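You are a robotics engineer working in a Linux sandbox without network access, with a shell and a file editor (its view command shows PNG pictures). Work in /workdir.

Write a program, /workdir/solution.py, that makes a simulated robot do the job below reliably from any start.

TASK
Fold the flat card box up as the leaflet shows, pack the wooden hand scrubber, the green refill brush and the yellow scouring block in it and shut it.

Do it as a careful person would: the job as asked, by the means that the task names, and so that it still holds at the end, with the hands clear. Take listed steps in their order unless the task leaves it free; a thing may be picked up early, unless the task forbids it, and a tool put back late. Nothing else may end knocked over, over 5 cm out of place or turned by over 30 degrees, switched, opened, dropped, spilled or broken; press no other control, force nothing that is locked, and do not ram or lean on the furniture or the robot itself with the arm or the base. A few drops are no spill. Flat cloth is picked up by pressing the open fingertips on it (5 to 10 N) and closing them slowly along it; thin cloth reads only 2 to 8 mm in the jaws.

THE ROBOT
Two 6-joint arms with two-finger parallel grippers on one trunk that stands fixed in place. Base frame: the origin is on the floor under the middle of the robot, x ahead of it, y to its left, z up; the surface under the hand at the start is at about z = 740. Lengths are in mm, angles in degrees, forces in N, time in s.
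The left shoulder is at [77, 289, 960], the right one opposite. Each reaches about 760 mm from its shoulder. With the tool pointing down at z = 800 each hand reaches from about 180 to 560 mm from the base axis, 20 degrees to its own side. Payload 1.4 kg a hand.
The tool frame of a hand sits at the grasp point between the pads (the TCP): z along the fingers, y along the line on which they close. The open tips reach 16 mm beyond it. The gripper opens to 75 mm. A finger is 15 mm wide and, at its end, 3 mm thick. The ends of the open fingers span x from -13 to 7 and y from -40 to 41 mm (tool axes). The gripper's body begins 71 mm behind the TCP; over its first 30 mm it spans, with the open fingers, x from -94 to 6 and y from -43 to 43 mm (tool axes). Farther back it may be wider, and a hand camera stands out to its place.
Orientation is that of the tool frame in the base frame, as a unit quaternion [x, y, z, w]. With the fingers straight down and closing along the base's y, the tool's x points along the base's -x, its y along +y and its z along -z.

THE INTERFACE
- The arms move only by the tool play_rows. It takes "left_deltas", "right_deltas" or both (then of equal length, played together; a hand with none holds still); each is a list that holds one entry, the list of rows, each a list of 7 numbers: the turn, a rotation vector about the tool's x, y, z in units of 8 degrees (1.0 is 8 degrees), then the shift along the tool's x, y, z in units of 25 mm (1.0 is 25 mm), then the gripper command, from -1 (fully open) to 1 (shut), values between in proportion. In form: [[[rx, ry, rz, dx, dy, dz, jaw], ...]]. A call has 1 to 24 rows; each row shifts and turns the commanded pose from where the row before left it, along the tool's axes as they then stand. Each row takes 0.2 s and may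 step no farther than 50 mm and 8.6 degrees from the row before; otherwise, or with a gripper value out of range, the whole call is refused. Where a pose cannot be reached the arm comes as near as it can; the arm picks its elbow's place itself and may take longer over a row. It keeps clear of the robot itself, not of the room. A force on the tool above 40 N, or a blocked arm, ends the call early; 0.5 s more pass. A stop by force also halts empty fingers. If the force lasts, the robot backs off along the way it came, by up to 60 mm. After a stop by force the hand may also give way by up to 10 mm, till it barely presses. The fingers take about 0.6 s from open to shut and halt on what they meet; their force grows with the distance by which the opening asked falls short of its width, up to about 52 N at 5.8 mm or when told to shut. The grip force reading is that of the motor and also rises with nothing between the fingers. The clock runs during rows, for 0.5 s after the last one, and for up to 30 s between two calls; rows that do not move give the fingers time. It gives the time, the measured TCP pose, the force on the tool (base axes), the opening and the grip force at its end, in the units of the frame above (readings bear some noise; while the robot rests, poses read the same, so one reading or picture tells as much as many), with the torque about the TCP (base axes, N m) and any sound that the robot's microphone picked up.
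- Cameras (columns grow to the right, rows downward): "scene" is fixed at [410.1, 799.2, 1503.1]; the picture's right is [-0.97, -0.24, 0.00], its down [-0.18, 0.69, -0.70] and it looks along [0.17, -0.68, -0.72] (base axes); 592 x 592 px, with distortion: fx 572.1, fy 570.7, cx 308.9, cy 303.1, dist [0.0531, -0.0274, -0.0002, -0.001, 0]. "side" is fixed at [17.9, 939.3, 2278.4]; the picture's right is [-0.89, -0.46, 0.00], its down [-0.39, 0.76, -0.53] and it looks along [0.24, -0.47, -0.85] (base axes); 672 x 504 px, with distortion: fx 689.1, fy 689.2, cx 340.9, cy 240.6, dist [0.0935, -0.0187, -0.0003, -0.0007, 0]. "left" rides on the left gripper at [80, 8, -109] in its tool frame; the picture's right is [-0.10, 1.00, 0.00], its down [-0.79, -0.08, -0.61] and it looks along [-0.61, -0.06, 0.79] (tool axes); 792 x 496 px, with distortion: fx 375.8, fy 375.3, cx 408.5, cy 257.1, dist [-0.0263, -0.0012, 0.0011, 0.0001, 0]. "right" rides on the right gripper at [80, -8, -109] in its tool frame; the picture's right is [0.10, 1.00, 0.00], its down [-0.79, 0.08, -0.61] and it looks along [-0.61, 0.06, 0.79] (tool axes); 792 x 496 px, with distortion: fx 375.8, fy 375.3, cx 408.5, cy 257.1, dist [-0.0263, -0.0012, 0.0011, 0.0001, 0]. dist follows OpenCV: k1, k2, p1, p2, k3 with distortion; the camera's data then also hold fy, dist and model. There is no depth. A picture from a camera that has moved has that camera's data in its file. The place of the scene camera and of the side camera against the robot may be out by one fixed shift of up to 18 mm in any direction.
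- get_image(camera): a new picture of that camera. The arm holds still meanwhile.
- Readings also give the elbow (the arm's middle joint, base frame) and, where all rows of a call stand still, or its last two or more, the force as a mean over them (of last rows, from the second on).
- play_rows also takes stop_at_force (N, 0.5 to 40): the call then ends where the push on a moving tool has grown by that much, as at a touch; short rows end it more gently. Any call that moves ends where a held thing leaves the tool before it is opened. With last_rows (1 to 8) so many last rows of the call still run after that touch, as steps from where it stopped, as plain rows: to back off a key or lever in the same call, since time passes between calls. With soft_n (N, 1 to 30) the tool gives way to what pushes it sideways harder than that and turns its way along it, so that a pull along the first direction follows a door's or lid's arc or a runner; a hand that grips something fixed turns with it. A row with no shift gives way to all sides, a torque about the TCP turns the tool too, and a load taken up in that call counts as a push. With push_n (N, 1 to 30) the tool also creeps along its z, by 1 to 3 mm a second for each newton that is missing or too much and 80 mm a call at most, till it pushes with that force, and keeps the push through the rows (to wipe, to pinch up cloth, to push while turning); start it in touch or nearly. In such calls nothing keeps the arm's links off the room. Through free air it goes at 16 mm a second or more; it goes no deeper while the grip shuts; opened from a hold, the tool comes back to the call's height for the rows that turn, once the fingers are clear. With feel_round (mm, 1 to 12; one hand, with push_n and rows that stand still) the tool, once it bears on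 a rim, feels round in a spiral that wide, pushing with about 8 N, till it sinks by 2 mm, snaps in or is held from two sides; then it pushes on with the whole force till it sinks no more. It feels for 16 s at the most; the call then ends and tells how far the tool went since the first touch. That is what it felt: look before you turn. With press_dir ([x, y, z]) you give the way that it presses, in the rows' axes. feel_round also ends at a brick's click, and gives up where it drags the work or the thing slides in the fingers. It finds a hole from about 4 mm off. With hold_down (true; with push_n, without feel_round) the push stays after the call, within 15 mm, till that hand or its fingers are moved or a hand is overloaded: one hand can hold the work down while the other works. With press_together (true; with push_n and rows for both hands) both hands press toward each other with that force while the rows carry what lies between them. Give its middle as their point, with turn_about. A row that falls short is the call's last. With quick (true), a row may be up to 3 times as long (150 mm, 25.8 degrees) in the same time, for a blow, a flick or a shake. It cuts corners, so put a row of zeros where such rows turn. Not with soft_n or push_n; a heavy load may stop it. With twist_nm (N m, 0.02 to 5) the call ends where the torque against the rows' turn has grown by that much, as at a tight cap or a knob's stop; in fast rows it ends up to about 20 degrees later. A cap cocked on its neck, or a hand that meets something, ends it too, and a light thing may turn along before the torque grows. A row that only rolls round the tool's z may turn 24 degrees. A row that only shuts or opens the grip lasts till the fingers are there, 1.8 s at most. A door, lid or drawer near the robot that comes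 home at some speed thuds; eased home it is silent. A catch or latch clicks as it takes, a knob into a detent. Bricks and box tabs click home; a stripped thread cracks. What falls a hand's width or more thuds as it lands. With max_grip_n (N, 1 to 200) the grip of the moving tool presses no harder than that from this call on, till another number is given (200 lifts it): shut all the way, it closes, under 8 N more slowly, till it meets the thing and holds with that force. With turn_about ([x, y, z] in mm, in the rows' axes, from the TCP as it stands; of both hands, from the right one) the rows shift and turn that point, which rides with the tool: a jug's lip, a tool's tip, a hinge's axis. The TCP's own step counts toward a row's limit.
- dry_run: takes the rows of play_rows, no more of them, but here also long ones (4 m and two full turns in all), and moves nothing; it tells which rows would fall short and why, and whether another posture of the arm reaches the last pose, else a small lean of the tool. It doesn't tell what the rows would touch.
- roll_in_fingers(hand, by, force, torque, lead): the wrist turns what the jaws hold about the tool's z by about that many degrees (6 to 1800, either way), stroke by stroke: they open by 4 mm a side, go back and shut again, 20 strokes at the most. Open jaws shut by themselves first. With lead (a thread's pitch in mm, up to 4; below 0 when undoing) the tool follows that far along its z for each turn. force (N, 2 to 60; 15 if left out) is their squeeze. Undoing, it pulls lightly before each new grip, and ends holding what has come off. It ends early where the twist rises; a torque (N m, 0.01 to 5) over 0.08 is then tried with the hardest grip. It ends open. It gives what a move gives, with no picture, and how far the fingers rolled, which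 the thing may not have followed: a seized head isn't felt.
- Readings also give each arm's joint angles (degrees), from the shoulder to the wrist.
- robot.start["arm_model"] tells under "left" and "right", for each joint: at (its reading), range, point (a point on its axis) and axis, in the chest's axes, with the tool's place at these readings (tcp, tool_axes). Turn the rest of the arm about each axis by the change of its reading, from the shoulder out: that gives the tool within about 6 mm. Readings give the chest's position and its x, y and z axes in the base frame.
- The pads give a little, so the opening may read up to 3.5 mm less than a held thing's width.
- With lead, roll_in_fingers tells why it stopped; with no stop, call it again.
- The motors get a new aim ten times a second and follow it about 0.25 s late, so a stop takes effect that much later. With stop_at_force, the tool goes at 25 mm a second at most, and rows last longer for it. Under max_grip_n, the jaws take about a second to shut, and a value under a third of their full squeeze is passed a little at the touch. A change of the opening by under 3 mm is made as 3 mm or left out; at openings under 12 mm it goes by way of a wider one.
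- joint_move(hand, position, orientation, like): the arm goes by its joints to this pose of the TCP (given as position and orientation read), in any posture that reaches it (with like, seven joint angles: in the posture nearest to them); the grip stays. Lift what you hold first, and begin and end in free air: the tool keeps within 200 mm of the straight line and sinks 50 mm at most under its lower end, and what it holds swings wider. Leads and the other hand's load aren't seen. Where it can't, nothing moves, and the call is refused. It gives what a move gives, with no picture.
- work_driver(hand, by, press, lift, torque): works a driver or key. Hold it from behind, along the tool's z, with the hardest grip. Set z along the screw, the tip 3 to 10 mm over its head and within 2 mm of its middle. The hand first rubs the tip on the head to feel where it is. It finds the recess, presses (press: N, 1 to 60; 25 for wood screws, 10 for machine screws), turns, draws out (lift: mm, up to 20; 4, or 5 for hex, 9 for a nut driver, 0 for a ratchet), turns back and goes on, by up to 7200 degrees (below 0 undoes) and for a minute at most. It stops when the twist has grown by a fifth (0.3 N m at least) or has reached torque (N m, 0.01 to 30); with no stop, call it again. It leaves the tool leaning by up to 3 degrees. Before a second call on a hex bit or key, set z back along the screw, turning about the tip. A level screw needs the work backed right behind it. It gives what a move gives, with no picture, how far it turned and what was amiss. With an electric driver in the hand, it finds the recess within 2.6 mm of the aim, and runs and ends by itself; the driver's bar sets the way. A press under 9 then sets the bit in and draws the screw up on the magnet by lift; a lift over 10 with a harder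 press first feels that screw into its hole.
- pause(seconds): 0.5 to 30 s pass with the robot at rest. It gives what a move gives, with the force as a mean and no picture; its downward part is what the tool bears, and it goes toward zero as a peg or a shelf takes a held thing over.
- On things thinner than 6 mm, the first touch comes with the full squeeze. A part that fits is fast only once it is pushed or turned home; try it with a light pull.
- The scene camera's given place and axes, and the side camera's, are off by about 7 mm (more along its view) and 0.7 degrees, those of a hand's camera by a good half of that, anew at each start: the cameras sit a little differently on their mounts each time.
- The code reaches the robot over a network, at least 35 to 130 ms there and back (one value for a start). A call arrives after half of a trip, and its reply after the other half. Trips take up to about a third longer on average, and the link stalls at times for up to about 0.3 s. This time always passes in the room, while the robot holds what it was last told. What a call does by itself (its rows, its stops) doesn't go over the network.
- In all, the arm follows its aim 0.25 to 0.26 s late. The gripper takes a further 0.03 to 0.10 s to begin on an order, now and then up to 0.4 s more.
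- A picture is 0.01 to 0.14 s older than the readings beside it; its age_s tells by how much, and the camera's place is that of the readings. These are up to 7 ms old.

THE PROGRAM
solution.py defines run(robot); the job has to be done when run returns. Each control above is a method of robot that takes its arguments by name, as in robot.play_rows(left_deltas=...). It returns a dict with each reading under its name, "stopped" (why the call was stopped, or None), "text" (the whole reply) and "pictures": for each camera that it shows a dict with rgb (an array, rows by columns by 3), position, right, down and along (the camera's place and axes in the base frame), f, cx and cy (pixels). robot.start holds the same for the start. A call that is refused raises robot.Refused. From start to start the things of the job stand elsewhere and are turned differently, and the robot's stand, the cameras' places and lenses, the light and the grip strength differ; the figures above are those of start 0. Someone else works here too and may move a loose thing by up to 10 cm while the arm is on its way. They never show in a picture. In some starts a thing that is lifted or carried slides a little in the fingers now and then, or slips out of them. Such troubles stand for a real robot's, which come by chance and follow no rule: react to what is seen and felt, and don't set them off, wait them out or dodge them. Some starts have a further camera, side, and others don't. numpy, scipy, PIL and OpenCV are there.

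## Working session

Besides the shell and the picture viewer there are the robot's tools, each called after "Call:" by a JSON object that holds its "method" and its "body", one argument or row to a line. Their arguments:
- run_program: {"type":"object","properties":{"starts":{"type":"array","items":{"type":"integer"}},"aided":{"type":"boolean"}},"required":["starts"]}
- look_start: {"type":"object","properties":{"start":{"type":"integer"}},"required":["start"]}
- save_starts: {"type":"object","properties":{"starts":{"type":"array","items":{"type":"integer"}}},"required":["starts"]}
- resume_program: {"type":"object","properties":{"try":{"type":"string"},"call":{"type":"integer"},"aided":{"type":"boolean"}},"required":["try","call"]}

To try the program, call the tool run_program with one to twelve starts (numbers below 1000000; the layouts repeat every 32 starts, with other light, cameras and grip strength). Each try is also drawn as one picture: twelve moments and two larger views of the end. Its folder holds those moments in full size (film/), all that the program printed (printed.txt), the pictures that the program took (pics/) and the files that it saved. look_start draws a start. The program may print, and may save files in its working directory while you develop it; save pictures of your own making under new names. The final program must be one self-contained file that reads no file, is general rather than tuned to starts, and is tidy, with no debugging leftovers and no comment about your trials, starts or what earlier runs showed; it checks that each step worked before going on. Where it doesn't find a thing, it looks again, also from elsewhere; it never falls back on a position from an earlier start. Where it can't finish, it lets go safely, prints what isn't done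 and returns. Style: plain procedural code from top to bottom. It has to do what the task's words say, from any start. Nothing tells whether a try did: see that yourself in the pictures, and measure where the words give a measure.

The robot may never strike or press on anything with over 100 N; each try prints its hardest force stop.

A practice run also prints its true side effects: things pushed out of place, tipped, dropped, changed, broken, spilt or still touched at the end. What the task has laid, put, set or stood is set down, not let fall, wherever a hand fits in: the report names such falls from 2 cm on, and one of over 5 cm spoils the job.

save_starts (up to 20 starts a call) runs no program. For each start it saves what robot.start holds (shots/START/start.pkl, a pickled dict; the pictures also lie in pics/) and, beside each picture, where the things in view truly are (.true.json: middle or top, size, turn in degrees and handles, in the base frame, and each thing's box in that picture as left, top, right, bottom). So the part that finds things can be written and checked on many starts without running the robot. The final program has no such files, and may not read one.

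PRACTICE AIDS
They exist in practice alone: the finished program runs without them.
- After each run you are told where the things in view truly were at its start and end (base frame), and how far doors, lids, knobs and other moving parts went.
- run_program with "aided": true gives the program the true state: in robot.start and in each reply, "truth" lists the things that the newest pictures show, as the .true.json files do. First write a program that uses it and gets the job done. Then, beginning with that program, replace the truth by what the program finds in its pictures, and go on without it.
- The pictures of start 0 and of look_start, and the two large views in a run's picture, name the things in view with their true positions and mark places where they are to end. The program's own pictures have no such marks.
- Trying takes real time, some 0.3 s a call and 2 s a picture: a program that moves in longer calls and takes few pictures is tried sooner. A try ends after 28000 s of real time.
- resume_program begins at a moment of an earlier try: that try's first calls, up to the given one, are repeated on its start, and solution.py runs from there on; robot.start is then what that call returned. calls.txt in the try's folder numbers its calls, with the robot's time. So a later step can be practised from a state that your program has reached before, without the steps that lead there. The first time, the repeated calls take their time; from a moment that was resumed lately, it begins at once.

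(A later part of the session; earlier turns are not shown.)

```bash
cd /workdir/runs; grep -n "" 058_start14/log.txt | sed -n '/CHECKPOINT 3/,$p' | cut -c1-230 | head -130
```

```text
92:CHECKPOINT 3 708.1 real 1072 cpu 60
93:  in place front wall -13.73
94:  place [380 100   0] -0.85
95:  route [409.   97.7 -94.7] [380 100   0] [ 1.3 23.8 15.7] [65. 68. 68. 68. 51. 38. 30. 22. 22. 27. 20. 20.]
96:  carry right right side [ 30.  -11.3 -27.5  -0.9] 4 -0.06
97:  #35 glance right 87/93 at 411 101 -95 err [-0.   1.9  0.4]
98: [0N 2.1] [0N 2.1] [0N 2.1] [0N 2.1] [0N 2.1] [0N 2.1]    led tip [ 99.8 -10.5  31.7] F [5. 4. 0.]
99:  #36 look 0.80 at 383 95 -0 err [-2.7 -0.6  0.4] LS=86 RS=86 LF=83(86) RF=86 LB=89 RB=92(88)
100:== front wall 0 right [  8.2  12.   -1.  -16.5] -1.48
101:  #37 glance left 91/102 at 382 96 -0 err [-3.2  0.6  0.1]
102:    holds tip [-8.3 56.5  8.9] F [-1.  5. 28.]
103:  #38 glance right 63/67 at 383 94 0 err [-7.   3.3  1. ]
104:    table tip [ -17.8 -192.4    0.9] F [-1. -2. 12.]
105:    bears tip [ -19.5 -191.3    1.1] F [ -4. -13.   2.]
106:    pried err [-7.3  4.   0.9] LF=86 RB=88 WT=5 tip [ -16.8 -181.8   72.6] F [ 2.  4. -0.]
107:    k1 5N gap 0 tip [ -13.8 -180.6   27.6] F [-1. -9. -1.]
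108:    k2 4N gap 0 err [-7.6  4.5  0.9] LF=86 RB=88 FW=25 WT=20 IW=10 tip [ -17.3 -141.9   26.1] F [ 1. -2.  3.]
109:    k3 3N gap 0 tip [ -16.1 -120.9   55.2] F [ 0. -2. -5.]
110:    k4 4N gap 36 tip [-16.2 -73.8  70.2] F [-5. -5.  4.]
111:    k5 5N gap 54 err [-7.7  4.7  0.9] LF=95 RF=97 RB=88 FW=91 WT=35 IW=12 tip [-15.5 -71.2  61.5] F [ 0. -2.  5.]
112:    k6 3N gap 57 tip [-12.3 -59.8  55.7] F [-3. -3.  5.]
113:    k7 6N gap 48 tip [-13.8 -58.4  46.6] F [ 0. -7.  9.]
114:    k8 10N gap 39 tip [-14.  -61.3  34.7] F [ 0. -6. 11.]
115:  ODD None stopped in row 7 (right hand): the held thing left the tool; the commanded pose is now the measured one []
116:    k9 9N gap 26 err [-7.9  4.9  0.9] LF=92 RF=92 RB=88 FW=90 WT=65 IW=90 tip [-13.  -67.7  22.8] F [ 4. -3.  6.]
117:    down 27 tip [-14.6 -69.7  10.3] F [2. 4. 0.]
118:    squeezed gap 8.3 err [-8.   5.2  0.9] LF=90 RF=90 RB=88 FW=90 WT=68 IW=112 tip [-15.4 -77.1   9.8] F [-0. -1.  0.]
119:    strip 10 gap 9.1 grip 11 err [-8.1  5.3  0.9] LF=90 RF=90 RB=88 FW=90 WT=68 IW=112 tip [-16.1 -76.3   8.3] F [-1.  0. 11.]
120:    strip 16 gap 9.1 grip 11 err [-8.1  5.4  0.9] LF=90 RF=90 RB=88 FW=90 WT=68 IW=112 tip [-15.3 -76.9   6.1] F [ 0.  0. 17.]
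121:    strip 22 gap 9.1 grip 11 err [-8.1  5.4  0.9] LF=90 RF=90 RB=88 FW=90 WT=68 IW=112 tip [-16.2 -77.5   6.2] F [ 3.  3. 19.]
122:    squeezed gap 8.3 err [-8.2  6.   1. ] LF=90 RF=90 RB=88 FW=90 WT=64 IW=116 tip [-17.3 -76.7  14.5] F [2. 1. 0.]
123:    strip 10 gap 8.8 grip 18 err [-8.2  6.   1. ] LF=90 RF=90 RB=88 FW=90 WT=64 IW=116 tip [-17.8 -76.1  13.1] F [ 0. -0. 12.]
124:    strip 16 gap 8.8 grip 18 err [-8.2  6.   1. ] LF=90 RF=90 RB=88 FW=90 WT=64 IW=116 tip [-16.9 -76.5  13.7] F [-1. -0. 19.]
125:    strip 22 gap 9.0 grip 16 err [-8.3  6.1  1. ] LF=90 RF=90 RB=88 FW=90 WT=65 IW=115 tip [-18.4 -78.2   6.1] F [ 1.  2. 19.]
126:    squeezed gap 8.6 err [-8.7  6.8  1. ] LF=90 RF=90 RB=88 FW=90 WT=62 IW=117 tip [-18.  -77.2  15.1] F [ 2. -1.  1.]
127:    strip 10 gap 8.6 grip 19 err [-8.7  7.   1. ] LF=90 RF=90 RB=88 FW=90 WT=62 IW=117 tip [-18.1 -76.9  14.5] F [ 2.  0. 14.]
128:    strip 16 gap 8.6 grip 19 err [-8.7  7.   1. ] LF=90 RF=90 RB=88 FW=90 WT=63 IW=117 tip [-18.3 -78.6  14.1] F [ 2.  1. 19.]
129:    strip 22 gap 9.0 grip 20 err [-8.7  7.   1. ] LF=90 RF=90 RB=88 FW=90 WT=64 IW=116 tip [-18.6 -76.3  13.8] F [ 2. -0. 22.]
130:    squeezed gap 8.3 err [-9.   7.2  0.9] LF=90 RF=90 RB=88 FW=90 WT=63 IW=117 tip [-17.7 -77.6  14.6] F [ 1. -1. -1.]
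131:    strip 10 gap 9.0 grip 14 err [-9.   7.3  0.8] LF=90 RF=90 RB=88 FW=90 WT=63 IW=117 tip [-18.1 -77.1  13.4] F [ 3.  0. 14.]
132:    strip 16 gap 9.1 grip 15 err [-9.   7.4  0.8] LF=90 RF=90 RB=88 FW=90 WT=63 IW=117 tip [-18.3 -77.4  11.6] F [ 1.  2. 18.]
133:    strip 22 gap 9.1 grip 10 err [-9.   7.5  0.9] LF=90 RF=90 RB=88 FW=90 WT=63 IW=116 tip [-17.  -77.8   7.5] F [ 1.  1. 19.]
134:  #59 look 0.92 at 391 86 -0 err [-1.8 -0.8  0.3] LS=82(86) RS=94(88) LF=85 RF=89 LB=91(86) RB=89 FW=51 WT=55(39) IW=56(70)
135:  in place front wall -2.15
136:  place [380 100   0] -0.59
137:  route [390.9  85.9  -0.2] [380 100   0] [-0.4  0.2  0.1] [83. 83. 88. 87. 86. 85. 84. 83. 82. 82. 81. 80.]
138:  carry left right side [30.  -0.1 -0.1  0.2] 2 -0.0
139:  #60 glance left 55/79 at 397 86 -0 err [ 4.6 -1.  -0.2]
140: [1N 2.2] [2N 2.2]    led tip [93.6 -0.3 35.9] F [ 6. -6.  4.]
141:  #61 look 0.92 at 373 100 0 err [-3.7 -1.4  1. ] LS=84 RS=92(89) LF=89(86) RF=90 LB=91(86) RB=89 FW=52 WT=50(39) IW=59(70)
142:== front wall 0 right [  8.1   7.6  -0.4 -18. ] -0.39
143:  #62 glance left 75/80 at 374 102 0 err [-2.3  0.4  0.6]
144:    holds tip [-5.4 56.   5.8] F [-1.  6. 28.]
145:  #63 glance right 51/65 at 369 99 -1 err [-7.6 -1.4 -0.2]
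146:    k7 3N gap 49 tip [-18.  -66.1  40.8] F [-1. -8.  4.]
147:    k8 6N gap 45 tip [-17.5 -60.1  40.3] F [ -5. -13.  10.]
148:    k9 9N gap 45 err [-8.3 -0.7 -0.2] LS=92 LF=103 RF=103 LB=86 FW=87 WT=-5 IW=124 tip [-17.2 -55.8  35.8] F [-0. -7. 14.]
149:    down 27 tip [-13.6 -57.8  33.4] F [-3.  1. 19.]
150:    down 21 tip [-14.4 -58.5  32.5] F [-3.  1. 18.]
151:    down 27 tip [-14.2 -58.7  31.6] F [-3.  2. 18.]
152:    squeezed gap 42.1 err [-8.4 -0.2 -0.2] LS=92 LF=95 RF=95 LB=86 FW=85 WT=-5 IW=131 tip [-13.4 -59.4  33.3] F [ 0.  1. -0.]
153:    strip 10 gap 39.7 grip 8 err [-8.7  0.3 -0.1] LS=91 LB=86 FW=86 WT=17 IW=119 tip [-15.3 -59.6  13.9] F [2. 4. 4.]
154:    strip 16 gap 39.0 grip 9 err [-8.8  0.6 -0.1] LS=91 LB=86 FW=86 WT=18 IW=119 tip [-13.8 -58.9  15.3] F [0. 4. 0.]
155:  ODD None stopped in row 5 (right hand): the held thing left the tool; the commanded pose is now the measured one []
156:    strip 22 gap 32.5 grip 6 err [-8.8  1.3 -0.1] LS=91 LB=86 FW=88 WT=26 IW=122 tip [-13.9 -60.8   8.8] F [2. 5. 6.]
157:  ODD None stopped in row 2 (right hand): the held thing left the tool; the commanded pose is now the measured one []
158:  ODD None stopped in row 2 (right hand): the held thing left the tool; the commanded pose is now the measured one []
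159:    down 27 tip [-12.9 -68.   11.4] F [-1.  1.  2.]
160:    squeezed gap 8.3 err [-9.2  3.  -0.1] LS=91 LB=86 FW=91 WT=57 IW=122 tip [-13.6 -76.   11.3] F [-1. -1. -1.]
161:    strip 10 gap 8.8 grip 17 err [-9.2  3.2 -0.1] LS=91 LB=86 FW=90 WT=59 IW=120 tip [-13.1 -75.4  11.2] F [ 1.  1. 13.]
162:    strip 16 gap 8.8 grip 17 err [-9.2  3.2 -0.1] LS=91 LB=86 FW=90 WT=60 IW=120 tip [-13.6 -74.5  12. ] F [ 1.  1. 19.]
163:    strip 22 gap 9.0 grip 16 err [-9.2  3.2 -0.1] LS=91 LB=86 FW=90 WT=60 IW=119 tip [-14.9 -76.6   5.5] F [ 1.  2. 22.]
164:    squeezed gap 8.3 err [-9.5  4.   0.1] LS=91 LB=86 FW=90 WT=57 IW=122 tip [-18.3 -75.7  14.5] F [-2. -5.  1.]
165:    strip 10 gap 9.1 grip 10 err [-9.6  4.2  0.1] LS=91 LB=86 FW=90 WT=60 IW=120 tip [-17.8 -75.1  13.1] F [ 0.  0. 12.]
166:    strip 16 gap 9.1 grip 5 err [-9.6  4.3  0.1] LS=91 LB=86 FW=90 WT=60 IW=119 tip [-18.2 -75.9   6.2] F [ 1.  0. 16.]
167:    strip 22 gap 9.1 grip 4 err [-9.6  4.3  0.1] LS=91 LB=86 FW=90 WT=60 IW=119 tip [-17.4 -74.5   8.2] F [-1.  0. 14.]
168:    squeezed gap 8.2 err [-9.7  5.   0.1] LS=90 LB=86 FW=91 WT=57 IW=122 tip [-18.5 -76.9  14.5] F [-0.  0.  0.]
169:    strip 10 gap 8.8 grip 15 err [-9.9  5.   0.2] LS=90 LB=86 FW=90 WT=60 IW=120 tip [-17.6 -77.2  13.6] F [-2. -1. 13.]
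170:    strip 16 gap 9.1 grip 10 err [-9.9  5.1  0.2] LS=90 LB=86 FW=90 WT=60 IW=119 tip [-18.7 -76.9   6. ] F [ 0.  2. 17.]
171:    strip 22 gap 9.1 grip 10 err [-9.9  5.2  0.2] LS=90 LB=86 FW=90 WT=60 IW=119 tip [-19.2 -75.6   8.1] F [-2. -2. 14.]
172:  #81 look 0.89 at 374 92 -0 err [-5.1 -2.2  0.4] LS=87 RS=92(89) LF=93(86) RF=91(88) LB=89(86) RB=91(88) FW=51 WT=51(31) IW=59(78)
173:  in place front wall -1.24
174:  place [380 100   0] -0.62
175:  route [374.1  91.6  -0.3] [380 100   0] [0.1 0.6 0.9] [79. 79. 79. 79. 79. 80. 80. 80. 81. 81. 82. 83.]
176:  carry right left side [30.  -0.  -0.1  1. ] 2 -0.0
177:  #82 glance right 49/65 at 375 94 0 err [-4.5 -0.3  1.3]
178: [0N 2.1] [0N 2.1]    led tip [-97.5   1.3  31.8] F [-4. -7.  0.]
179:  #83 look 0.93 at 379 103 -0 err [-3.6 -0.9  0.5] LS=85 RS=92(89) LF=95(86) RF=90(87) LB=90(86) RB=90 FW=51 WT=46(31) IW=64(78)
180:== front wall 0 right [  7.8   3.2  -0.2 -15.5] -0.33
181:  #84 glance left 64/72 at 380 104 -0 err [-2.   0.6  0.5]
182:    holds tip [ 5.4 56.2  7.5] F [-5.  7. 28.]
183:  #85 glance right 70/92 at 377 104 -0 err [-5.3  1.9  0.6]
184:  ODD None stopped in row 1 (right hand): the held thing left the tool; the commanded pose is now the measured one []
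185:    k7 3N gap 47 tip [-15.1 -62.8  37.2] F [-3. -6.  2.]
186:    k8 2N gap 37 tip [-15.2 -60.2  32.1] F [ 0. -4. -2.]
187:    k9 4N gap 25 err [-5.6  3.   0.8] RS=89 LF=91 LB=86 FW=90 WT=43 IW=110 tip [-15.7 -66.2  26. ] F [ 2. -2.  5.]
188:    down 27 tip [-15.1 -69.3   6. ] F [1. 3. 0.]
189:    squeezed gap 8.3 err [-5.8  3.4  0.8] LS=88 RS=89 LF=90 LB=86 FW=90 WT=58 IW=122 tip [-16.2 -75.9   8. ] F [-4. -3. -1.]
190:    strip 10 gap 9.0 grip 14 err [-6.3  4.   0.7] LS=88 RS=89 LF=90 LB=86 FW=90 WT=60 IW=120 tip [-15.6 -76.    5.8] F [-3. -3. 13.]
191:    strip 16 gap 9.0 grip 14 err [-6.3  4.   0.8] LS=88 RS=89 LF=90 LB=86 FW=90 WT=60 IW=119 tip [-14.8 -75.5   7.1] F [-1.  0. 15.]
192:    strip 22 gap 9.1 grip 9 err [-6.3  4.   0.8] LS=88 RS=89 LF=90 LB=86 FW=90 WT=60 IW=119 tip [-14.8 -74.7   7.3] F [ 2.  3. 20.]
193:    squeezed gap 8.2 err [-6.7  5.   0.7] LS=88 RS=89 LF=90 LB=86 FW=90 WT=57 IW=122 tip [-15.4 -77.5  15.9] F [ 3.  4. -0.]
194:    strip 10 gap 8.6 grip 17 err [-6.7  5.   0.8] LS=88 RS=89 LF=90 LB=86 FW=90 WT=60 IW=120 tip [-15.9 -76.7  15.3] F [ 1.  2. 13.]
195:    strip 16 gap 8.8 grip 17 err [-6.7  5.   0.8] LS=88 RS=89 LF=90 LB=86 FW=90 WT=60 IW=119 tip [-14.9 -76.5  15.7] F [ 1.  2. 20.]
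196:    strip 22 gap 9.0 grip 15 err [-6.7  5.3  0.8] LS=88 RS=89 LF=90 LB=86 FW=90 WT=61 IW=119 tip [-15.2 -76.9   6.4] F [-0.  3. 22.]
197:    squeezed gap 8.2 err [-7.   6.3  0.7] LS=88 RS=89 LF=90 LB=86 FW=90 WT=57 IW=122 tip [-16.7 -76.8  15.6] F [ 1. -0. -2.]
198:    strip 10 gap 9.0 grip 10 err [-7.2  6.3  0.7] LS=88 RS=89 LF=90 LB=86 FW=90 WT=60 IW=119 tip [-16.3 -77.1  13.4] F [ 0.  0. 12.]
199:    strip 16 gap 9.3 grip 6 err [-7.3  6.5  0.7] LS=88 RS=89 LF=90 LB=86 FW=90 WT=60 IW=119 tip [-16.7 -77.5   6.3] F [-1. -2. 14.]
200:    strip 22 gap 9.3 grip 6 err [-7.3  6.5  0.8] LS=88 RS=89 LF=90 LB=86 FW=90 WT=60 IW=119 tip [-16.  -76.2   8.2] F [ 1.  1. 15.]
201:    squeezed gap 8.3 err [-7.2  7.1  1. ] LS=88 RS=89 LF=90 LB=86 FW=90 WT=58 IW=122 tip [-17.6 -77.6  12.3] F [ 3.  4. -1.]
202:    strip 10 gap 9.0 grip 14 err [-7.2  7.6  1.1] LS=88 RS=89 LF=90 LB=86 FW=90 WT=60 IW=119 tip [-17.6 -78.    8.1] F [ 3.  2. 15.]
203:    strip 16 gap 9.0 grip 14 err [-7.2  7.7  1. ] LS=88 RS=89 LF=90 LB=86 FW=90 WT=60 IW=119 tip [-16.4 -78.6   9.1] F [-2. -2. 16.]
204:    strip 22 gap 9.0 grip 14 err [-7.3  7.7  1.1] LS=88 RS=89 LF=90 LB=86 FW=90 WT=61 IW=119 tip [-17.2 -77.    7.2] F [-1. -0. 19.]
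205:  #103 look 0.95 at 381 94 -1 err [-3.9 -1.9  0.5] LS=85 RS=92(89) LF=96(86) RF=90(88) LB=90(86) RB=89 FW=51 WT=53(31) IW=58(78)
206:  in place front wall -1.38
207:  place [380 100   0] -0.6
208:  route [381.   94.1  -0.7] [380 100   0] [-0.   0.6  0.8] [83. 83. 83. 82. 82. 82. 82. 82. 82. 82. 82. 83.]
209:  carry left left side [30.   0.1  0.  -0.8] 2 -0.0
210:  #104 glance left 67/69 at 383 94 -1 err [-2.4 -1.9  0.7]
211: [0N 2.1] [1N 2.1]    led tip [-98.7  -0.6  32.1] F [-1. -1.  4.]
212:  #105 look 0.97 at 379 98 -1 err [-4.2 -0.2  0.6] LS=83 RS=93 LF=96(86) RF=89 LB=90(86) RB=89 FW=52 WT=47(31) IW=63(78)
213:== front wall 0 right [  7.9  12.   -0.3 -17.2] -0.89
214:  #106 glance left 71/81 at 380 97 -1 err [-3.4 -1.1  0.1]
215:    holds tip [-5.  55.6  6.4] F [-4.  6. 29.]
216:  #107 glance right 45/63 at 376 96 -1 err [-7.2 -1.5 -0.1]
217:  ODD None stopped in row 7 (right hand): the held thing left the tool; the commanded pose is now the measured one []
218:    k7 3N gap 45 tip [-18.  -66.3  41.1] F [-5. -8.  8.]
219:    k8 3N gap 50 tip [-17.  -60.6  31.2] F [3. 1. 1.]
220:    k9 3N gap 50 err [-8.  -0.6 -0. ] LS=85 RS=89 LF=88 LB=86 FW=79 WT=3 IW=97 tip [-18.  -61.2  27.2] F [-4. -6.  5.]
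221:    down 27 tip [-15.4 -77.2  20.5] F [ 0.  1. 17.]
```

```bash
cd /workdir/runs; for s in 1 2 7 23; do echo "--- $s"; grep -n "" 058_start$s/log.txt | sed -n '/CHECKPOINT 3/,/CHECKPOINT 4/p' | cut -c1-200 | head -50; done
```

```text
--- 1
93:CHECKPOINT 3 725.9 real 1130 cpu 65
94:  in place front wall -7.23
95:  place [380 100   0] -0.23
96:  route [410.2  98.2 -95.5] [380 100   0] [ 0.5 -1.  -0.7] [55. 51. 68. 68. 68. 68. 68. 70. 70. 73. 77. 83.]
97:  carry left right side [30.  23.  -0.2 -0.1] 4 -0.02
98:  #35 glance left 65/80 at 412 99 -95 err [ 0.1  0.3 -0.5]
99: [0N 1.9] [1N 1.9] [1N 1.9] [1N 1.9] [1N 1.9] [1N 1.9] [1N 1.9] [1N 1.9]    led tip [97.9 22.9 31.9] F [ 4. -1.  1.]
100:  #36 look 0.83 at 382 101 1 err [-1.9  1.1  0.2] LS=85 RS=92 LF=86 RF=90 LB=90 RB=94(90)
101:== front wall 0 right [ 8.  -0.1 -0.2  0.2] -0.23
102:  #37 glance left 55/69 at 381 101 1 err [-2.4  0.9 -0.1]
103:    holds tip [10.8 55.5  6.8] F [-3.  4. 25.]
104:  #38 glance right 61/65 at 378 99 1 err [-4.9 -0.5  0.8]
105:    table tip [  -0.2 -193.2   -1.1] F [3. 0. 9.]
106:    bears tip [  -1.9 -189.3   -1. ] F [ -6. -15.   2.]
107:    pried err [-5.4 -0.2  1. ] RB=90 WT=9 tip [   0.5 -183.4   70.8] F [ 3.  3. -0.]
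108:    k1 3N gap 0 tip [  -0.4 -175.4   28.1] F [-3. -6.  1.]
109:    k2 5N gap 0 err [-5.5  0.   1. ] RB=90 FW=9 WT=36 IW=13 tip [  -1.3 -146.3   26.9] F [-5. -7.  4.]
110:    k3 3N gap 0 tip [  -0.3 -117.9   56.5] F [-0. -1. -4.]
111:    k4 2N gap 36 tip [  0.5 -74.   69.7] F [3. 0. 3.]
112:    k5 4N gap 54 err [-5.8  0.2  0.9] LF=92 RB=90 FW=91 WT=34 IW=10 tip [  0.6 -72.7  62.5] F [-0. -2.  6.]
113:    k6 4N gap 57 tip [  0.1 -64.3  52.6] F [-5. -7.  4.]
114:    k7 5N gap 48 tip [  1.3 -56.4  47. ] F [ 1. -4.  8.]
115:    k8 7N gap 38 tip [  1.9 -59.1  40.3] F [ -6. -10.  10.]
116:  ODD None stopped in row 7 (right hand): the held thing left the tool; the commanded pose is now the measured one []
117:    k9 10N gap 26 err [-5.9  0.   1. ] LS=90 LF=92 RB=90 FW=90 WT=98 IW=50 tip [  0.8 -65.4  26.9] F [-1. -5. 12.]
118:    down 27 tip [  3.4 -67.1  14.9] F [4. 4. 8.]
119:    squeezed gap 8.9 err [-6.2 -0.3  1. ] LS=89 LF=90 RB=90 FW=90 WT=75 IW=105 tip [  1.1 -73.1  18.5] F [ 1.  0. -6.]
120:    strip 10 gap 9.2 grip 14 err [-6.2  0.5  1. ] LS=89 LF=90 RB=90 FW=90 WT=78 IW=102 tip [  1.4 -74.   14.9] F [ 2.  1. 12.]
121:  ODD click, click None []
122:    strip 16 gap 9.2 grip 13 err [-6.2  0.5  1. ] LS=89 LF=90 RB=90 FW=90 WT=80 IW=100 tip [  1.5 -73.6  15.7] F [-3. -2. 16.]
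123:  ODD None stopped in row 1 (left hand): the force on the tool passed its limit at 40 N (the readings are from after the stop); the commanded pose is now the measured one []
124:      ['<lambda>', 'work', 'fold_front', 'seat_tabs', 'set_gap'] (array([  7.4,  36. , 119.3,  14.9,  69.8,  64.5]), [-0.2, 0.4, 1.9]) (array([41.4, 61. , 60.1, 58.4, 89.2, 40.3]), [-0.5, -0.6, 0.
125:PRINT the right arm was held up
126:  #46 look 0.86 at 386 95 1 err [-0.8 -1.8  0.2] LS=90 RS=90 LF=86(90) RF=90 LB=90 RB=94(90) FW=90 WT=84(80) IW=96(99)
127:CHECKPOINT 4 896.0 real 1393 cpu 73
--- 2
103:CHECKPOINT 3 790.9 real 1163 cpu 77
104:  in place front wall -14.88
105:  place [380 100   0] -0.25
106:  route [365.2 119.3 -87.9] [380 100   0] [ 0.5 -1.  -0.7] [45. 68. 67. 62. 58. 56. 57. 59. 63. 58. 40. 20.]
107:  carry left right side [30.  24.1  2.4 -1. ] 4 -0.03
108:  #39 glance left 64/77 at 366 120 -88 err [ 2.8 -0.5 -0.2]
109: [0N 2.1] [0N 2.1] [0N 2.1] [0N 2.1] [0N 2.1] [0N 2.1] [0N 2.1] [0N 2.1]    led tip [99.7 25.  32.2] F [-6.  2. -1.]
110:  #40 look 0.92 at 386 99 1 err [ 3.4 -0.1  0.5] LS=88 RS=87 LF=86(90) RF=86 LB=92(88) RB=87
111:== front wall 0 right [ 8.  -0.1 -0.2  0.2] -0.24
112:  #41 glance left 45/54 at 386 99 0 err [3.4 0.3 0.1]
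113:    holds tip [12.9 59.3  7. ] F [-4.  5. 28.]
114:  #42 glance right 64/67 at 385 98 1 err [1.9 0.4 1.1]
115:    table tip [  -3.8 -193.2   -1.6] F [-4. -2.  5.]
116:    bears tip [  -4.7 -189.6   -1.9] F [ -6. -13.   2.]
117:    pried err [1.3 1.4 1.1] LF=90 LB=88 FW=5 WT=24 tip [  -1.1 -184.8   70.2] F [ 3.  3. -0.]
118:    k1 0N gap 0 tip [  -1.7 -169.8   32.3] F [-1. -2. -2.]
119:    k2 2N gap 0 err [0.5 2.2 1.1] LF=90 LB=88 FW=11 WT=42 IW=6 tip [  -0.5 -145.5   26.4] F [-5. -4.  2.]
120:    k3 3N gap 0 tip [   0.  -120.7   57. ] F [-0. -4. -2.]
121:    k4 2N gap 36 tip [  0.5 -75.4  67.9] F [ 2. -0.  2.]
122:    k5 2N gap 54 err [0.4 2.3 1.1] LF=90 RF=92 LB=88 FW=90 WT=40 IW=5 tip [  1.2 -72.5  61.9] F [-4. -2.  3.]
123:    k6 3N gap 57 tip [ -0.6 -65.   53.2] F [-4. -4.  5.]
124:    k7 5N gap 50 tip [  0.2 -56.8  45.1] F [ 0. -4.  6.]
125:    k8 6N gap 40 tip [ -0.1 -59.8  37.5] F [-7. -9.  9.]
126:  ODD None stopped in row 7 (right hand): the held thing left the tool; the commanded pose is now the measured one []
127:    k9 9N gap 27 err [0.1 2.7 1.1] RS=90 LF=90 RF=90 LB=88 FW=90 WT=98 IW=52 tip [ -0.8 -66.6  23.5] F [ 1. -5. 11.]
128:    down 27 tip [  2.7 -68.4  12.5] F [3. 5. 5.]
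129:    squeezed gap 8.7 err [-0.2  3.   1.2] RS=90 LF=90 RF=90 LB=88 FW=90 WT=77 IW=104 tip [  0.4 -75.4  15.7] F [ 2.  3. -4.]
130:  ODD click, click None []
131:    strip 10 gap 9.1 grip 13 err [-0.2  3.6  1.2] RS=90 LF=90 RF=90 LB=88 FW=90 WT=80 IW=100 tip [  0.2 -75.6  13.1] F [ 4.  2. 14.]
132:  #49 look 0.95 at 390 93 1 err [ 4.4 -0.8  0.6] LS=90 RS=90 LF=86(90) RF=86(90) LB=92(88) RB=87 FW=90 WT=84(80) IW=96(99)
133:CHECKPOINT 4 963.0 real 1421 cpu 86
--- 7
96:CHECKPOINT 3 692.9 real 1056 cpu 64
97:  in place front wall -7.24
98:  place [380 100   0] -0.23
99:  route [403.  103.7 -95.9] [380 100   0] [-1.4 -0.2 -0.6] [70. 68. 68. 68. 68. 68. 68. 69. 48. 30. 20. 25.]
100:  carry right right side [ 30.   -9.7 -31.5  -0.5] 4 -0.07
101:  #37 glance right 88/91 at 407 106 -96 err [8.1 2.  0. ]
102: [0N 2.2] [1N 2.2] [1N 2.2] [1N 2.2] [2N 2.2] [1N 2.2] [1N 2.2] [1N 2.2]    led tip [ 97.5 -10.2  32.8] F [-8. -6.  1.]
103:  #38 look 0.86 at 377 94 0 err [3.2 0.4 0.5] LS=87 RS=89(86) LF=86 RF=89 LB=91(85) RB=91
104:== front wall 0 right [ 8.1  0.1 -0.7 -0. ] -0.23
105:  #39 glance left 57/69 at 377 94 -0 err [3.2 0.6 0.1]
106:    holds tip [ 5.4 55.5  6.8] F [-4.  5. 28.]
107:  #40 glance right 64/68 at 377 92 0 err [1.4 1.1 0.3]
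108:    table tip [  -0.5 -191.6   -0.9] F [-4. -3.  7.]
109:    bears tip [  -2.6 -188.7   -1. ] F [ -4. -15.   2.]
110:    pried err [1.  2.1 0.3] RS=86 LB=85 WT=14 tip [   0.9 -178.8   67.7] F [ 4.  2. -1.]
111:    k1 1N gap 0 tip [   0.5 -169.2   31.4] F [ 2. -2. -3.]
112:    k2 1N gap 0 err [0.6 2.6 0.5] RS=86 LB=85 FW=11 WT=37 IW=10 tip [  -0.3 -145.4   25.4] F [-4. -5.  3.]
113:    k3 2N gap 0 tip [   0.5 -119.4   58.3] F [-1. -4.  0.]
114:    k4 1N gap 37 tip [ -0.9 -73.4  68.1] F [3. 0. 3.]
115:    k5 1N gap 54 err [0.5 2.7 0.5] RS=86 LF=90 LB=85 FW=90 WT=36 IW=9 tip [  0.1 -72.6  61.8] F [-3. -2.  5.]
116:    k6 2N gap 57 tip [ -0.8 -64.5  53.4] F [-4. -4.  4.]
117:    k7 3N gap 48 tip [ -0.1 -56.8  43.8] F [ 0. -3.  7.]
118:    k8 4N gap 39 tip [  0.1 -58.9  38. ] F [-5. -8.  6.]
119:  ODD None stopped in row 7 (right hand): the held thing left the tool; the commanded pose is now the measured one []
120:    k9 7N gap 27 err [0.3 2.8 0.4] LS=90 LF=90 LB=85 FW=90 WT=98 IW=51 tip [ -1.4 -65.2  25.6] F [-0. -4.  8.]
121:    down 27 tip [  1.3 -67.5  13.1] F [3. 5. 7.]
122:    squeezed gap 13.0 err [0.  1.9 0.4] LS=90 LF=90 LB=85 FW=89 WT=71 IW=103 tip [  0.  -71.7  18.4] F [-1. -2. -0.]
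123:    strip 10 gap 12.8 grip 10 err [-0.1  3.1  0.4] LS=90 LF=90 LB=85 FW=90 WT=71 IW=104 tip [ -0.6 -72.5  13.6] F [ 1. -1. 12.]
124:    strip 16 gap 12.8 grip 10 err [-0.1  3.1  0.4] LS=90 LF=90 LB=85 FW=90 WT=70 IW=104 tip [  0.6 -73.1  15.2] F [-4. -4. 16.]
125:    strip 22 gap 12.8 grip 10 err [-0.1  3.1  0.4] LS=90 LF=90 LB=85 FW=90 WT=70 IW=104 tip [ -0.6 -71.4  15.9] F [-2. -2. 18.]
126:    squeezed gap 8.4 err [-0.1  3.2  0.5] LS=90 LF=90 LB=85 RB=88 FW=90 WT=69 IW=111 tip [ -1.5 -74.2  16.2] F [-0. -2.  0.]
127:    strip 10 gap 8.9 grip 16 err [-0.1  3.5  0.5] LS=90 LF=90 LB=85 RB=88 FW=90 WT=70 IW=110 tip [ -1.2 -74.6  16.7] F [ 0. -1. 13.]
128:    strip 16 gap 9.0 grip 17 err [-0.1  3.3  0.5] LS=90 LF=90 LB=85 RB=88 FW=90 WT=77 IW=103 tip [ -0.9 -74.8  17. ] F [ 0. -1. 20.]
129:  ODD click, click None []
130:    strip 22 gap 9.1 grip 17 err [-0.1  3.2  0.5] LS=90 LF=90 LB=85 RB=88 FW=90 WT=80 IW=100 tip [ -0.5 -75.   17.2] F [-1. -1. 26.]
131:  #53 look 0.84 at 381 89 0 err [3.9 0.7 0.3] LS=90 RS=90 LF=86(90) RF=89 LB=91(85) RB=91(88) FW=90 WT=84(80) IW=96(99)
132:CHECKPOINT 4 865.4 real 1332 cpu 73
--- 23
88:CHECKPOINT 3 677.4 real 1010 cpu 55
89:  in place front wall -13.07
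90:  place [380 100   0] -0.23
91:  route [405.1  92.7 -95.5] [380 100   0] [ 0.5 -1.  -0.7] [70. 68. 68. 68. 68. 68. 68. 69. 64. 53. 51. 51.]
92:  carry right right side [ 30.   -9.6 -26.   -0.5] 4 -0.05
93:  #33 glance right 86/88 at 406 93 -95 err [-9.9  0.8 -0.6]
94: [1N 2.0] [1N 2.0] [1N 2.0] [1N 2.0] [0N 2.0] [0N 2.0] [0N 2.0] [0N 2.0]    led tip [98.7 -8.9 32.1] F [4. 3. 3.]
95:  #34 look 0.86 at 378 92 -1 err [-10.1   0.6  -0.3] LS=85 RS=89 LF=83(86) RF=86 LB=90(88) RB=91
96:== front wall 0 right [ 8.  -0.1 -0.2  0.2] -0.24
97:  #35 glance left 57/64 at 376 91 -1 err [-11.9   0.2  -0.7]
98:    holds tip [-2.7 55.4  5.7] F [-2.  4. 28.]
99:  #36 glance right 66/68 at 375 92 -1 err [-13.5   2.1  -0.6]
100:    table tip [  -1.5 -193.7   -0.8] F [ 0. -1.  9.]
101:    bears tip [  -2.1 -190.8   -0.4] F [ -5. -14.   3.]
102:    pried err [-14.1   2.6  -0.5] LF=86 LB=88 WT=7 tip [  -0.6 -182.5   69.7] F [ 5.  4. -1.]
103:    k1 4N gap 0 tip [  -3.1 -177.2   27.1] F [-1. -8.  2.]
104:    k2 6N gap 0 err [-14.3   2.8  -0.4] LF=86 LB=88 FW=12 WT=33 IW=14 tip [  -0.5 -145.2   27.2] F [-5. -8.  4.]
105:    k3 3N gap 0 tip [   0.4 -118.5   55.7] F [-0. -1. -3.]
106:    k4 3N gap 36 tip [  2.1 -73.6  71.7] F [ 2. -1.  4.]
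107:    k5 4N gap 54 err [-14.7   2.9  -0.4] LF=92 RF=90 LB=88 FW=90 WT=32 IW=10 tip [  1.8 -71.1  64.4] F [ 1. -1.  6.]
108:    k6 4N gap 57 tip [  1.6 -62.9  54.4] F [-5. -5.  3.]
109:    k7 5N gap 48 tip [  1.7 -56.9  44.8] F [ 1. -4.  7.]
110:    k8 7N gap 40 tip [  2.  -59.6  37.8] F [-3. -8.  8.]
111:    k9 10N gap 27 err [-14.7   2.9  -0.4] LS=90 LF=93 RF=93 LB=88 FW=90 WT=98 IW=45 tip [  1.6 -65.2  30. ] F [ 2. -4. 11.]
112:  ODD None stopped in row 4 (right hand): the held thing left the tool; the commanded pose is now the measured one []
113:  ODD None stopped in row 4 (right hand): the held thing left the tool; the commanded pose is now the measured one []
114:PRINT the left arm was held up
115:    squeezed gap 8.5 err [-16.8   2.4  -0.7] LS=89 LF=90 RF=90 LB=87 FW=90 WT=78 IW=103 tip [  2.  -75.7  15. ] F [ 4.  4. -1.]
116:    strip 10 gap 9.0 grip 18 err [-14.7   4.6  -0.7] LS=89 LF=90 RF=90 LB=87 FW=90 WT=79 IW=101 tip [ -1.3 -77.4  10.6] F [-3. -3. 12.]
117:  ODD click, click None []
118:    strip 16 gap 9.0 grip 18 err [-14.7   4.6  -0.7] LS=89 LF=90 RF=90 LB=87 FW=90 WT=80 IW=100 tip [ -0.3 -77.3  11.3] F [-3. -1. 16.]
119:  #44 look 0.94 at 381 89 -1 err [-8.8  1.1 -0.2] LS=90 RS=90 LF=83(90) RF=86(90) LB=90(87) RB=91 FW=90 WT=84(80) IW=96(99)
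120:CHECKPOINT 4 840.8 real 1270 cpu 65
```

```bash
cd /workdir/runs; grep -n "" 058_start23/log.txt | sed -n '/CHECKPOINT 5/,$p' | cut -c1-260 | head -40; sed -n '575,602p' 058_start23/calls.txt | cut -c1-200; ls 058_start23 | head -100 | tr '\n' ' '; ls 058_start23/film
```

```text
125:CHECKPOINT 5 903.3 real 1361 cpu 68
126:  in place right lid wing -5.76
127:  place [ 290  110 -100] -0.74
128:  route [377.9  85.3  -0.8] [ 290  110 -100] [ 0.7 -1.1  0.9] [71. 60. 51. 44. 39. 37. 36. 38. 41. 46. 47. 26.]
129:  carry left right side [ 30.   -1.  -23.6  -0.5] 4 -0.04
130:  #47 glance left 34/66 at 382 84 -0 err [-8.1 -0.5 -0.4  0.4]
131: [0N 2.1] [0N 2.1] [0N 2.1] [1N 2.1] [2N 2.1] [2N 2.1] [2N 2.1] [3N 2.1]    led tip [98.4 32.4 71.2] F [-1.  2.  8.]
132:  #48 look 0.90 at 296 105 -100 err [-12.    1.9  -0.7   0.2] LS=90 RS=90 LF=83(90) RF=86(90) LB=90(88) RB=91(88) FW=90 WT=84 IW=96 BW=33
133:== left lid wing 160 left [   8.3   -4.1    0.3 -209.    37.4] -0.79
134:  #49 glance right 53/55 at 296 104 -100 err [-12.1   1.4  -0.5   0.2]
135:    holds tip [ 14.1 221.7   4.2] F [ 1.  4. 18.]
136:  #50 glance left 19/44 at 302 107 -100 err [-6.4  4.  -0.3  0. ]
137:    table tip [-142.1  208.1    1.4] F [ 0.  5. 10.]
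138:    bears tip [-137.   207.8    2. ] F [-12. -10.   1.]
139:    pried err [-6.4  4.  -0.3  0. ] LF=90 LB=88 RB=88 LW=17 tip [-154.8  202.7   27.1] F [ 0.  2. -1.]
140:    table tip [-142.6  207.1    3.6] F [ 0. -6.  6.]
141:    bears tip [-120.   203.9    5.6] F [-2. -6. -0.]
142: [7 3.0N r28] [24 2.7N r31] [33 3.2N r29] [44 3.8N r29] [57 4.3N r29] [71 4.9N r29] [93 4.7N r29] [115 4.1N r30] [137 3.5N r31] [158 3.3N r31] [166 3.2N r31]    over err [-6.4  4.  -0.5 -0. ] LF=90 LB=88 RB=88 LW=164 tip [-62.6 206.9  13.8] F [ -2. -10.   
143:  ODD thud None []
144:  #53 look 0.08 at 483 19 -75 err [-189.6  -53.9 -164.6    9.5] LS=90 RS=90 LF=83 RF=86(90) LB=90 RB=91(88) FW=90 WT=84 IW=96 BW=29(41) LW=4(92)
145:  #54 look 0.28 at 426 26 -90 err [-245.9  -86.7 -181.3   11.1] LS=90 RS=90 LF=83 RF=86(90) LB=90 RB=91(88) FW=90 WT=84 IW=96 BW=28(41) LW=5(92)
146:  #55 look 0.18 at 459 75 -106 err [-211.1   13.4 -193.    13.1] LS=90 RS=90 LF=83 RF=86(90) LB=90 RB=91(88) FW=90 WT=84 IW=96 BW=31(41) LW=73(92)
147:PRINT the box is not to be seen as it should be
148:  #56 look 0.09 at 474 15 -76 err [-195.9  -46.3 -163.3   11.2] LS=90 RS=90 LF=83 RF=86(90) LB=90 RB=91(88) FW=90 WT=84 IW=96 BW=29(41) LW=44(92)
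149:  #57 look 0.27 at 425 25 -90 err [-246.4  -87.  -181.4   12.1] LS=90 RS=90 LF=83 RF=86(90) LB=90 RB=91(88) FW=90 WT=84 IW=96 BW=29(41) LW=5(92)
150:  #58 look 0.10 at 461 79 -108 err [-40.7 -51.1 -10.6  15.7] LS=90 RS=90 LF=83 RF=86(90) LB=90 RB=91(88) FW=90 WT=84 IW=96 BW=33(41) LW=72(92)
151:PRINT the box is not to be seen as it should be. Not done: folding the wings in, laying the tray down, folding the flap in, packing, shutting the lid
575 1020.6 s play_rows
576 1022.0 s play_rows
577 1023.0 s play_rows
578 1024.4 s play_rows
579 1025.4 s play_rows
580 1027.0 s play_rows
581 1028.0 s play_rows
582 1029.4 s play_rows
583 1030.3 s play_rows
584 1031.7 s play_rows
585 1032.7 s play_rows
586 1034.1 s play_rows
587 1035.1 s play_rows
588 1036.5 s play_rows
589 1037.5 s play_rows
590 1037.5 s get_image
591 1040.4 s play_rows
592 1042.2 s play_rows
593 1044.0 s play_rows
594 1045.9 s play_rows
595 1047.9 s play_rows
596 1052.5 s play_rows
597 1056.9 s play_rows
598 1057.0 s get_image
599 1057.0 s get_image
600 1062.5 s play_rows
601 1067.8 s play_rows
602 1070.2 s play_rows
calls.txt ck_0.pkl ck_1.pkl ck_2.pkl ck_3.pkl ck_4.pkl ck_5.pkl film film.png log.txt pics printed.txt s003_pried.png s004_over.png s010_pried.png s011_over.png s015_over.png s019_over.png s023_over.png s027_over.png s037_pried.png s038_k2.png s039_k5.png s040_k9.png s041_squeezed.png s042_strip.png s043_strip.png s051_pried.png s052_over.png solution.py v001.pkl v002.pkl v005.pkl v006.pkl v007.pkl v008.pkl v009.pkl v012.pkl v013.pkl v014.pkl v016.pkl v017.pkl v018.pkl v020.pkl v021.pkl v022.pkl v024.pkl v025.pkl v026.pkl v028.pkl v029.pkl v030.pkl v031.pkl v032.pkl v033.pkl v034.pkl v035.pkl v036.pkl v044.pkl v045.pkl v046.pkl v047.pkl v048.pkl v049.pkl v050.pkl v053.pkl v054.pkl v055.pkl v056.pkl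 v057.pkl v058.pkl 00_0s.png
01_44s.png
02_92s.png
03_128s.png
04_184s.png
05_265s.png
06_412s.png
07_576s.png
08_713s.png
09_835s.png
10_1027s.png
11_1152s.png
```

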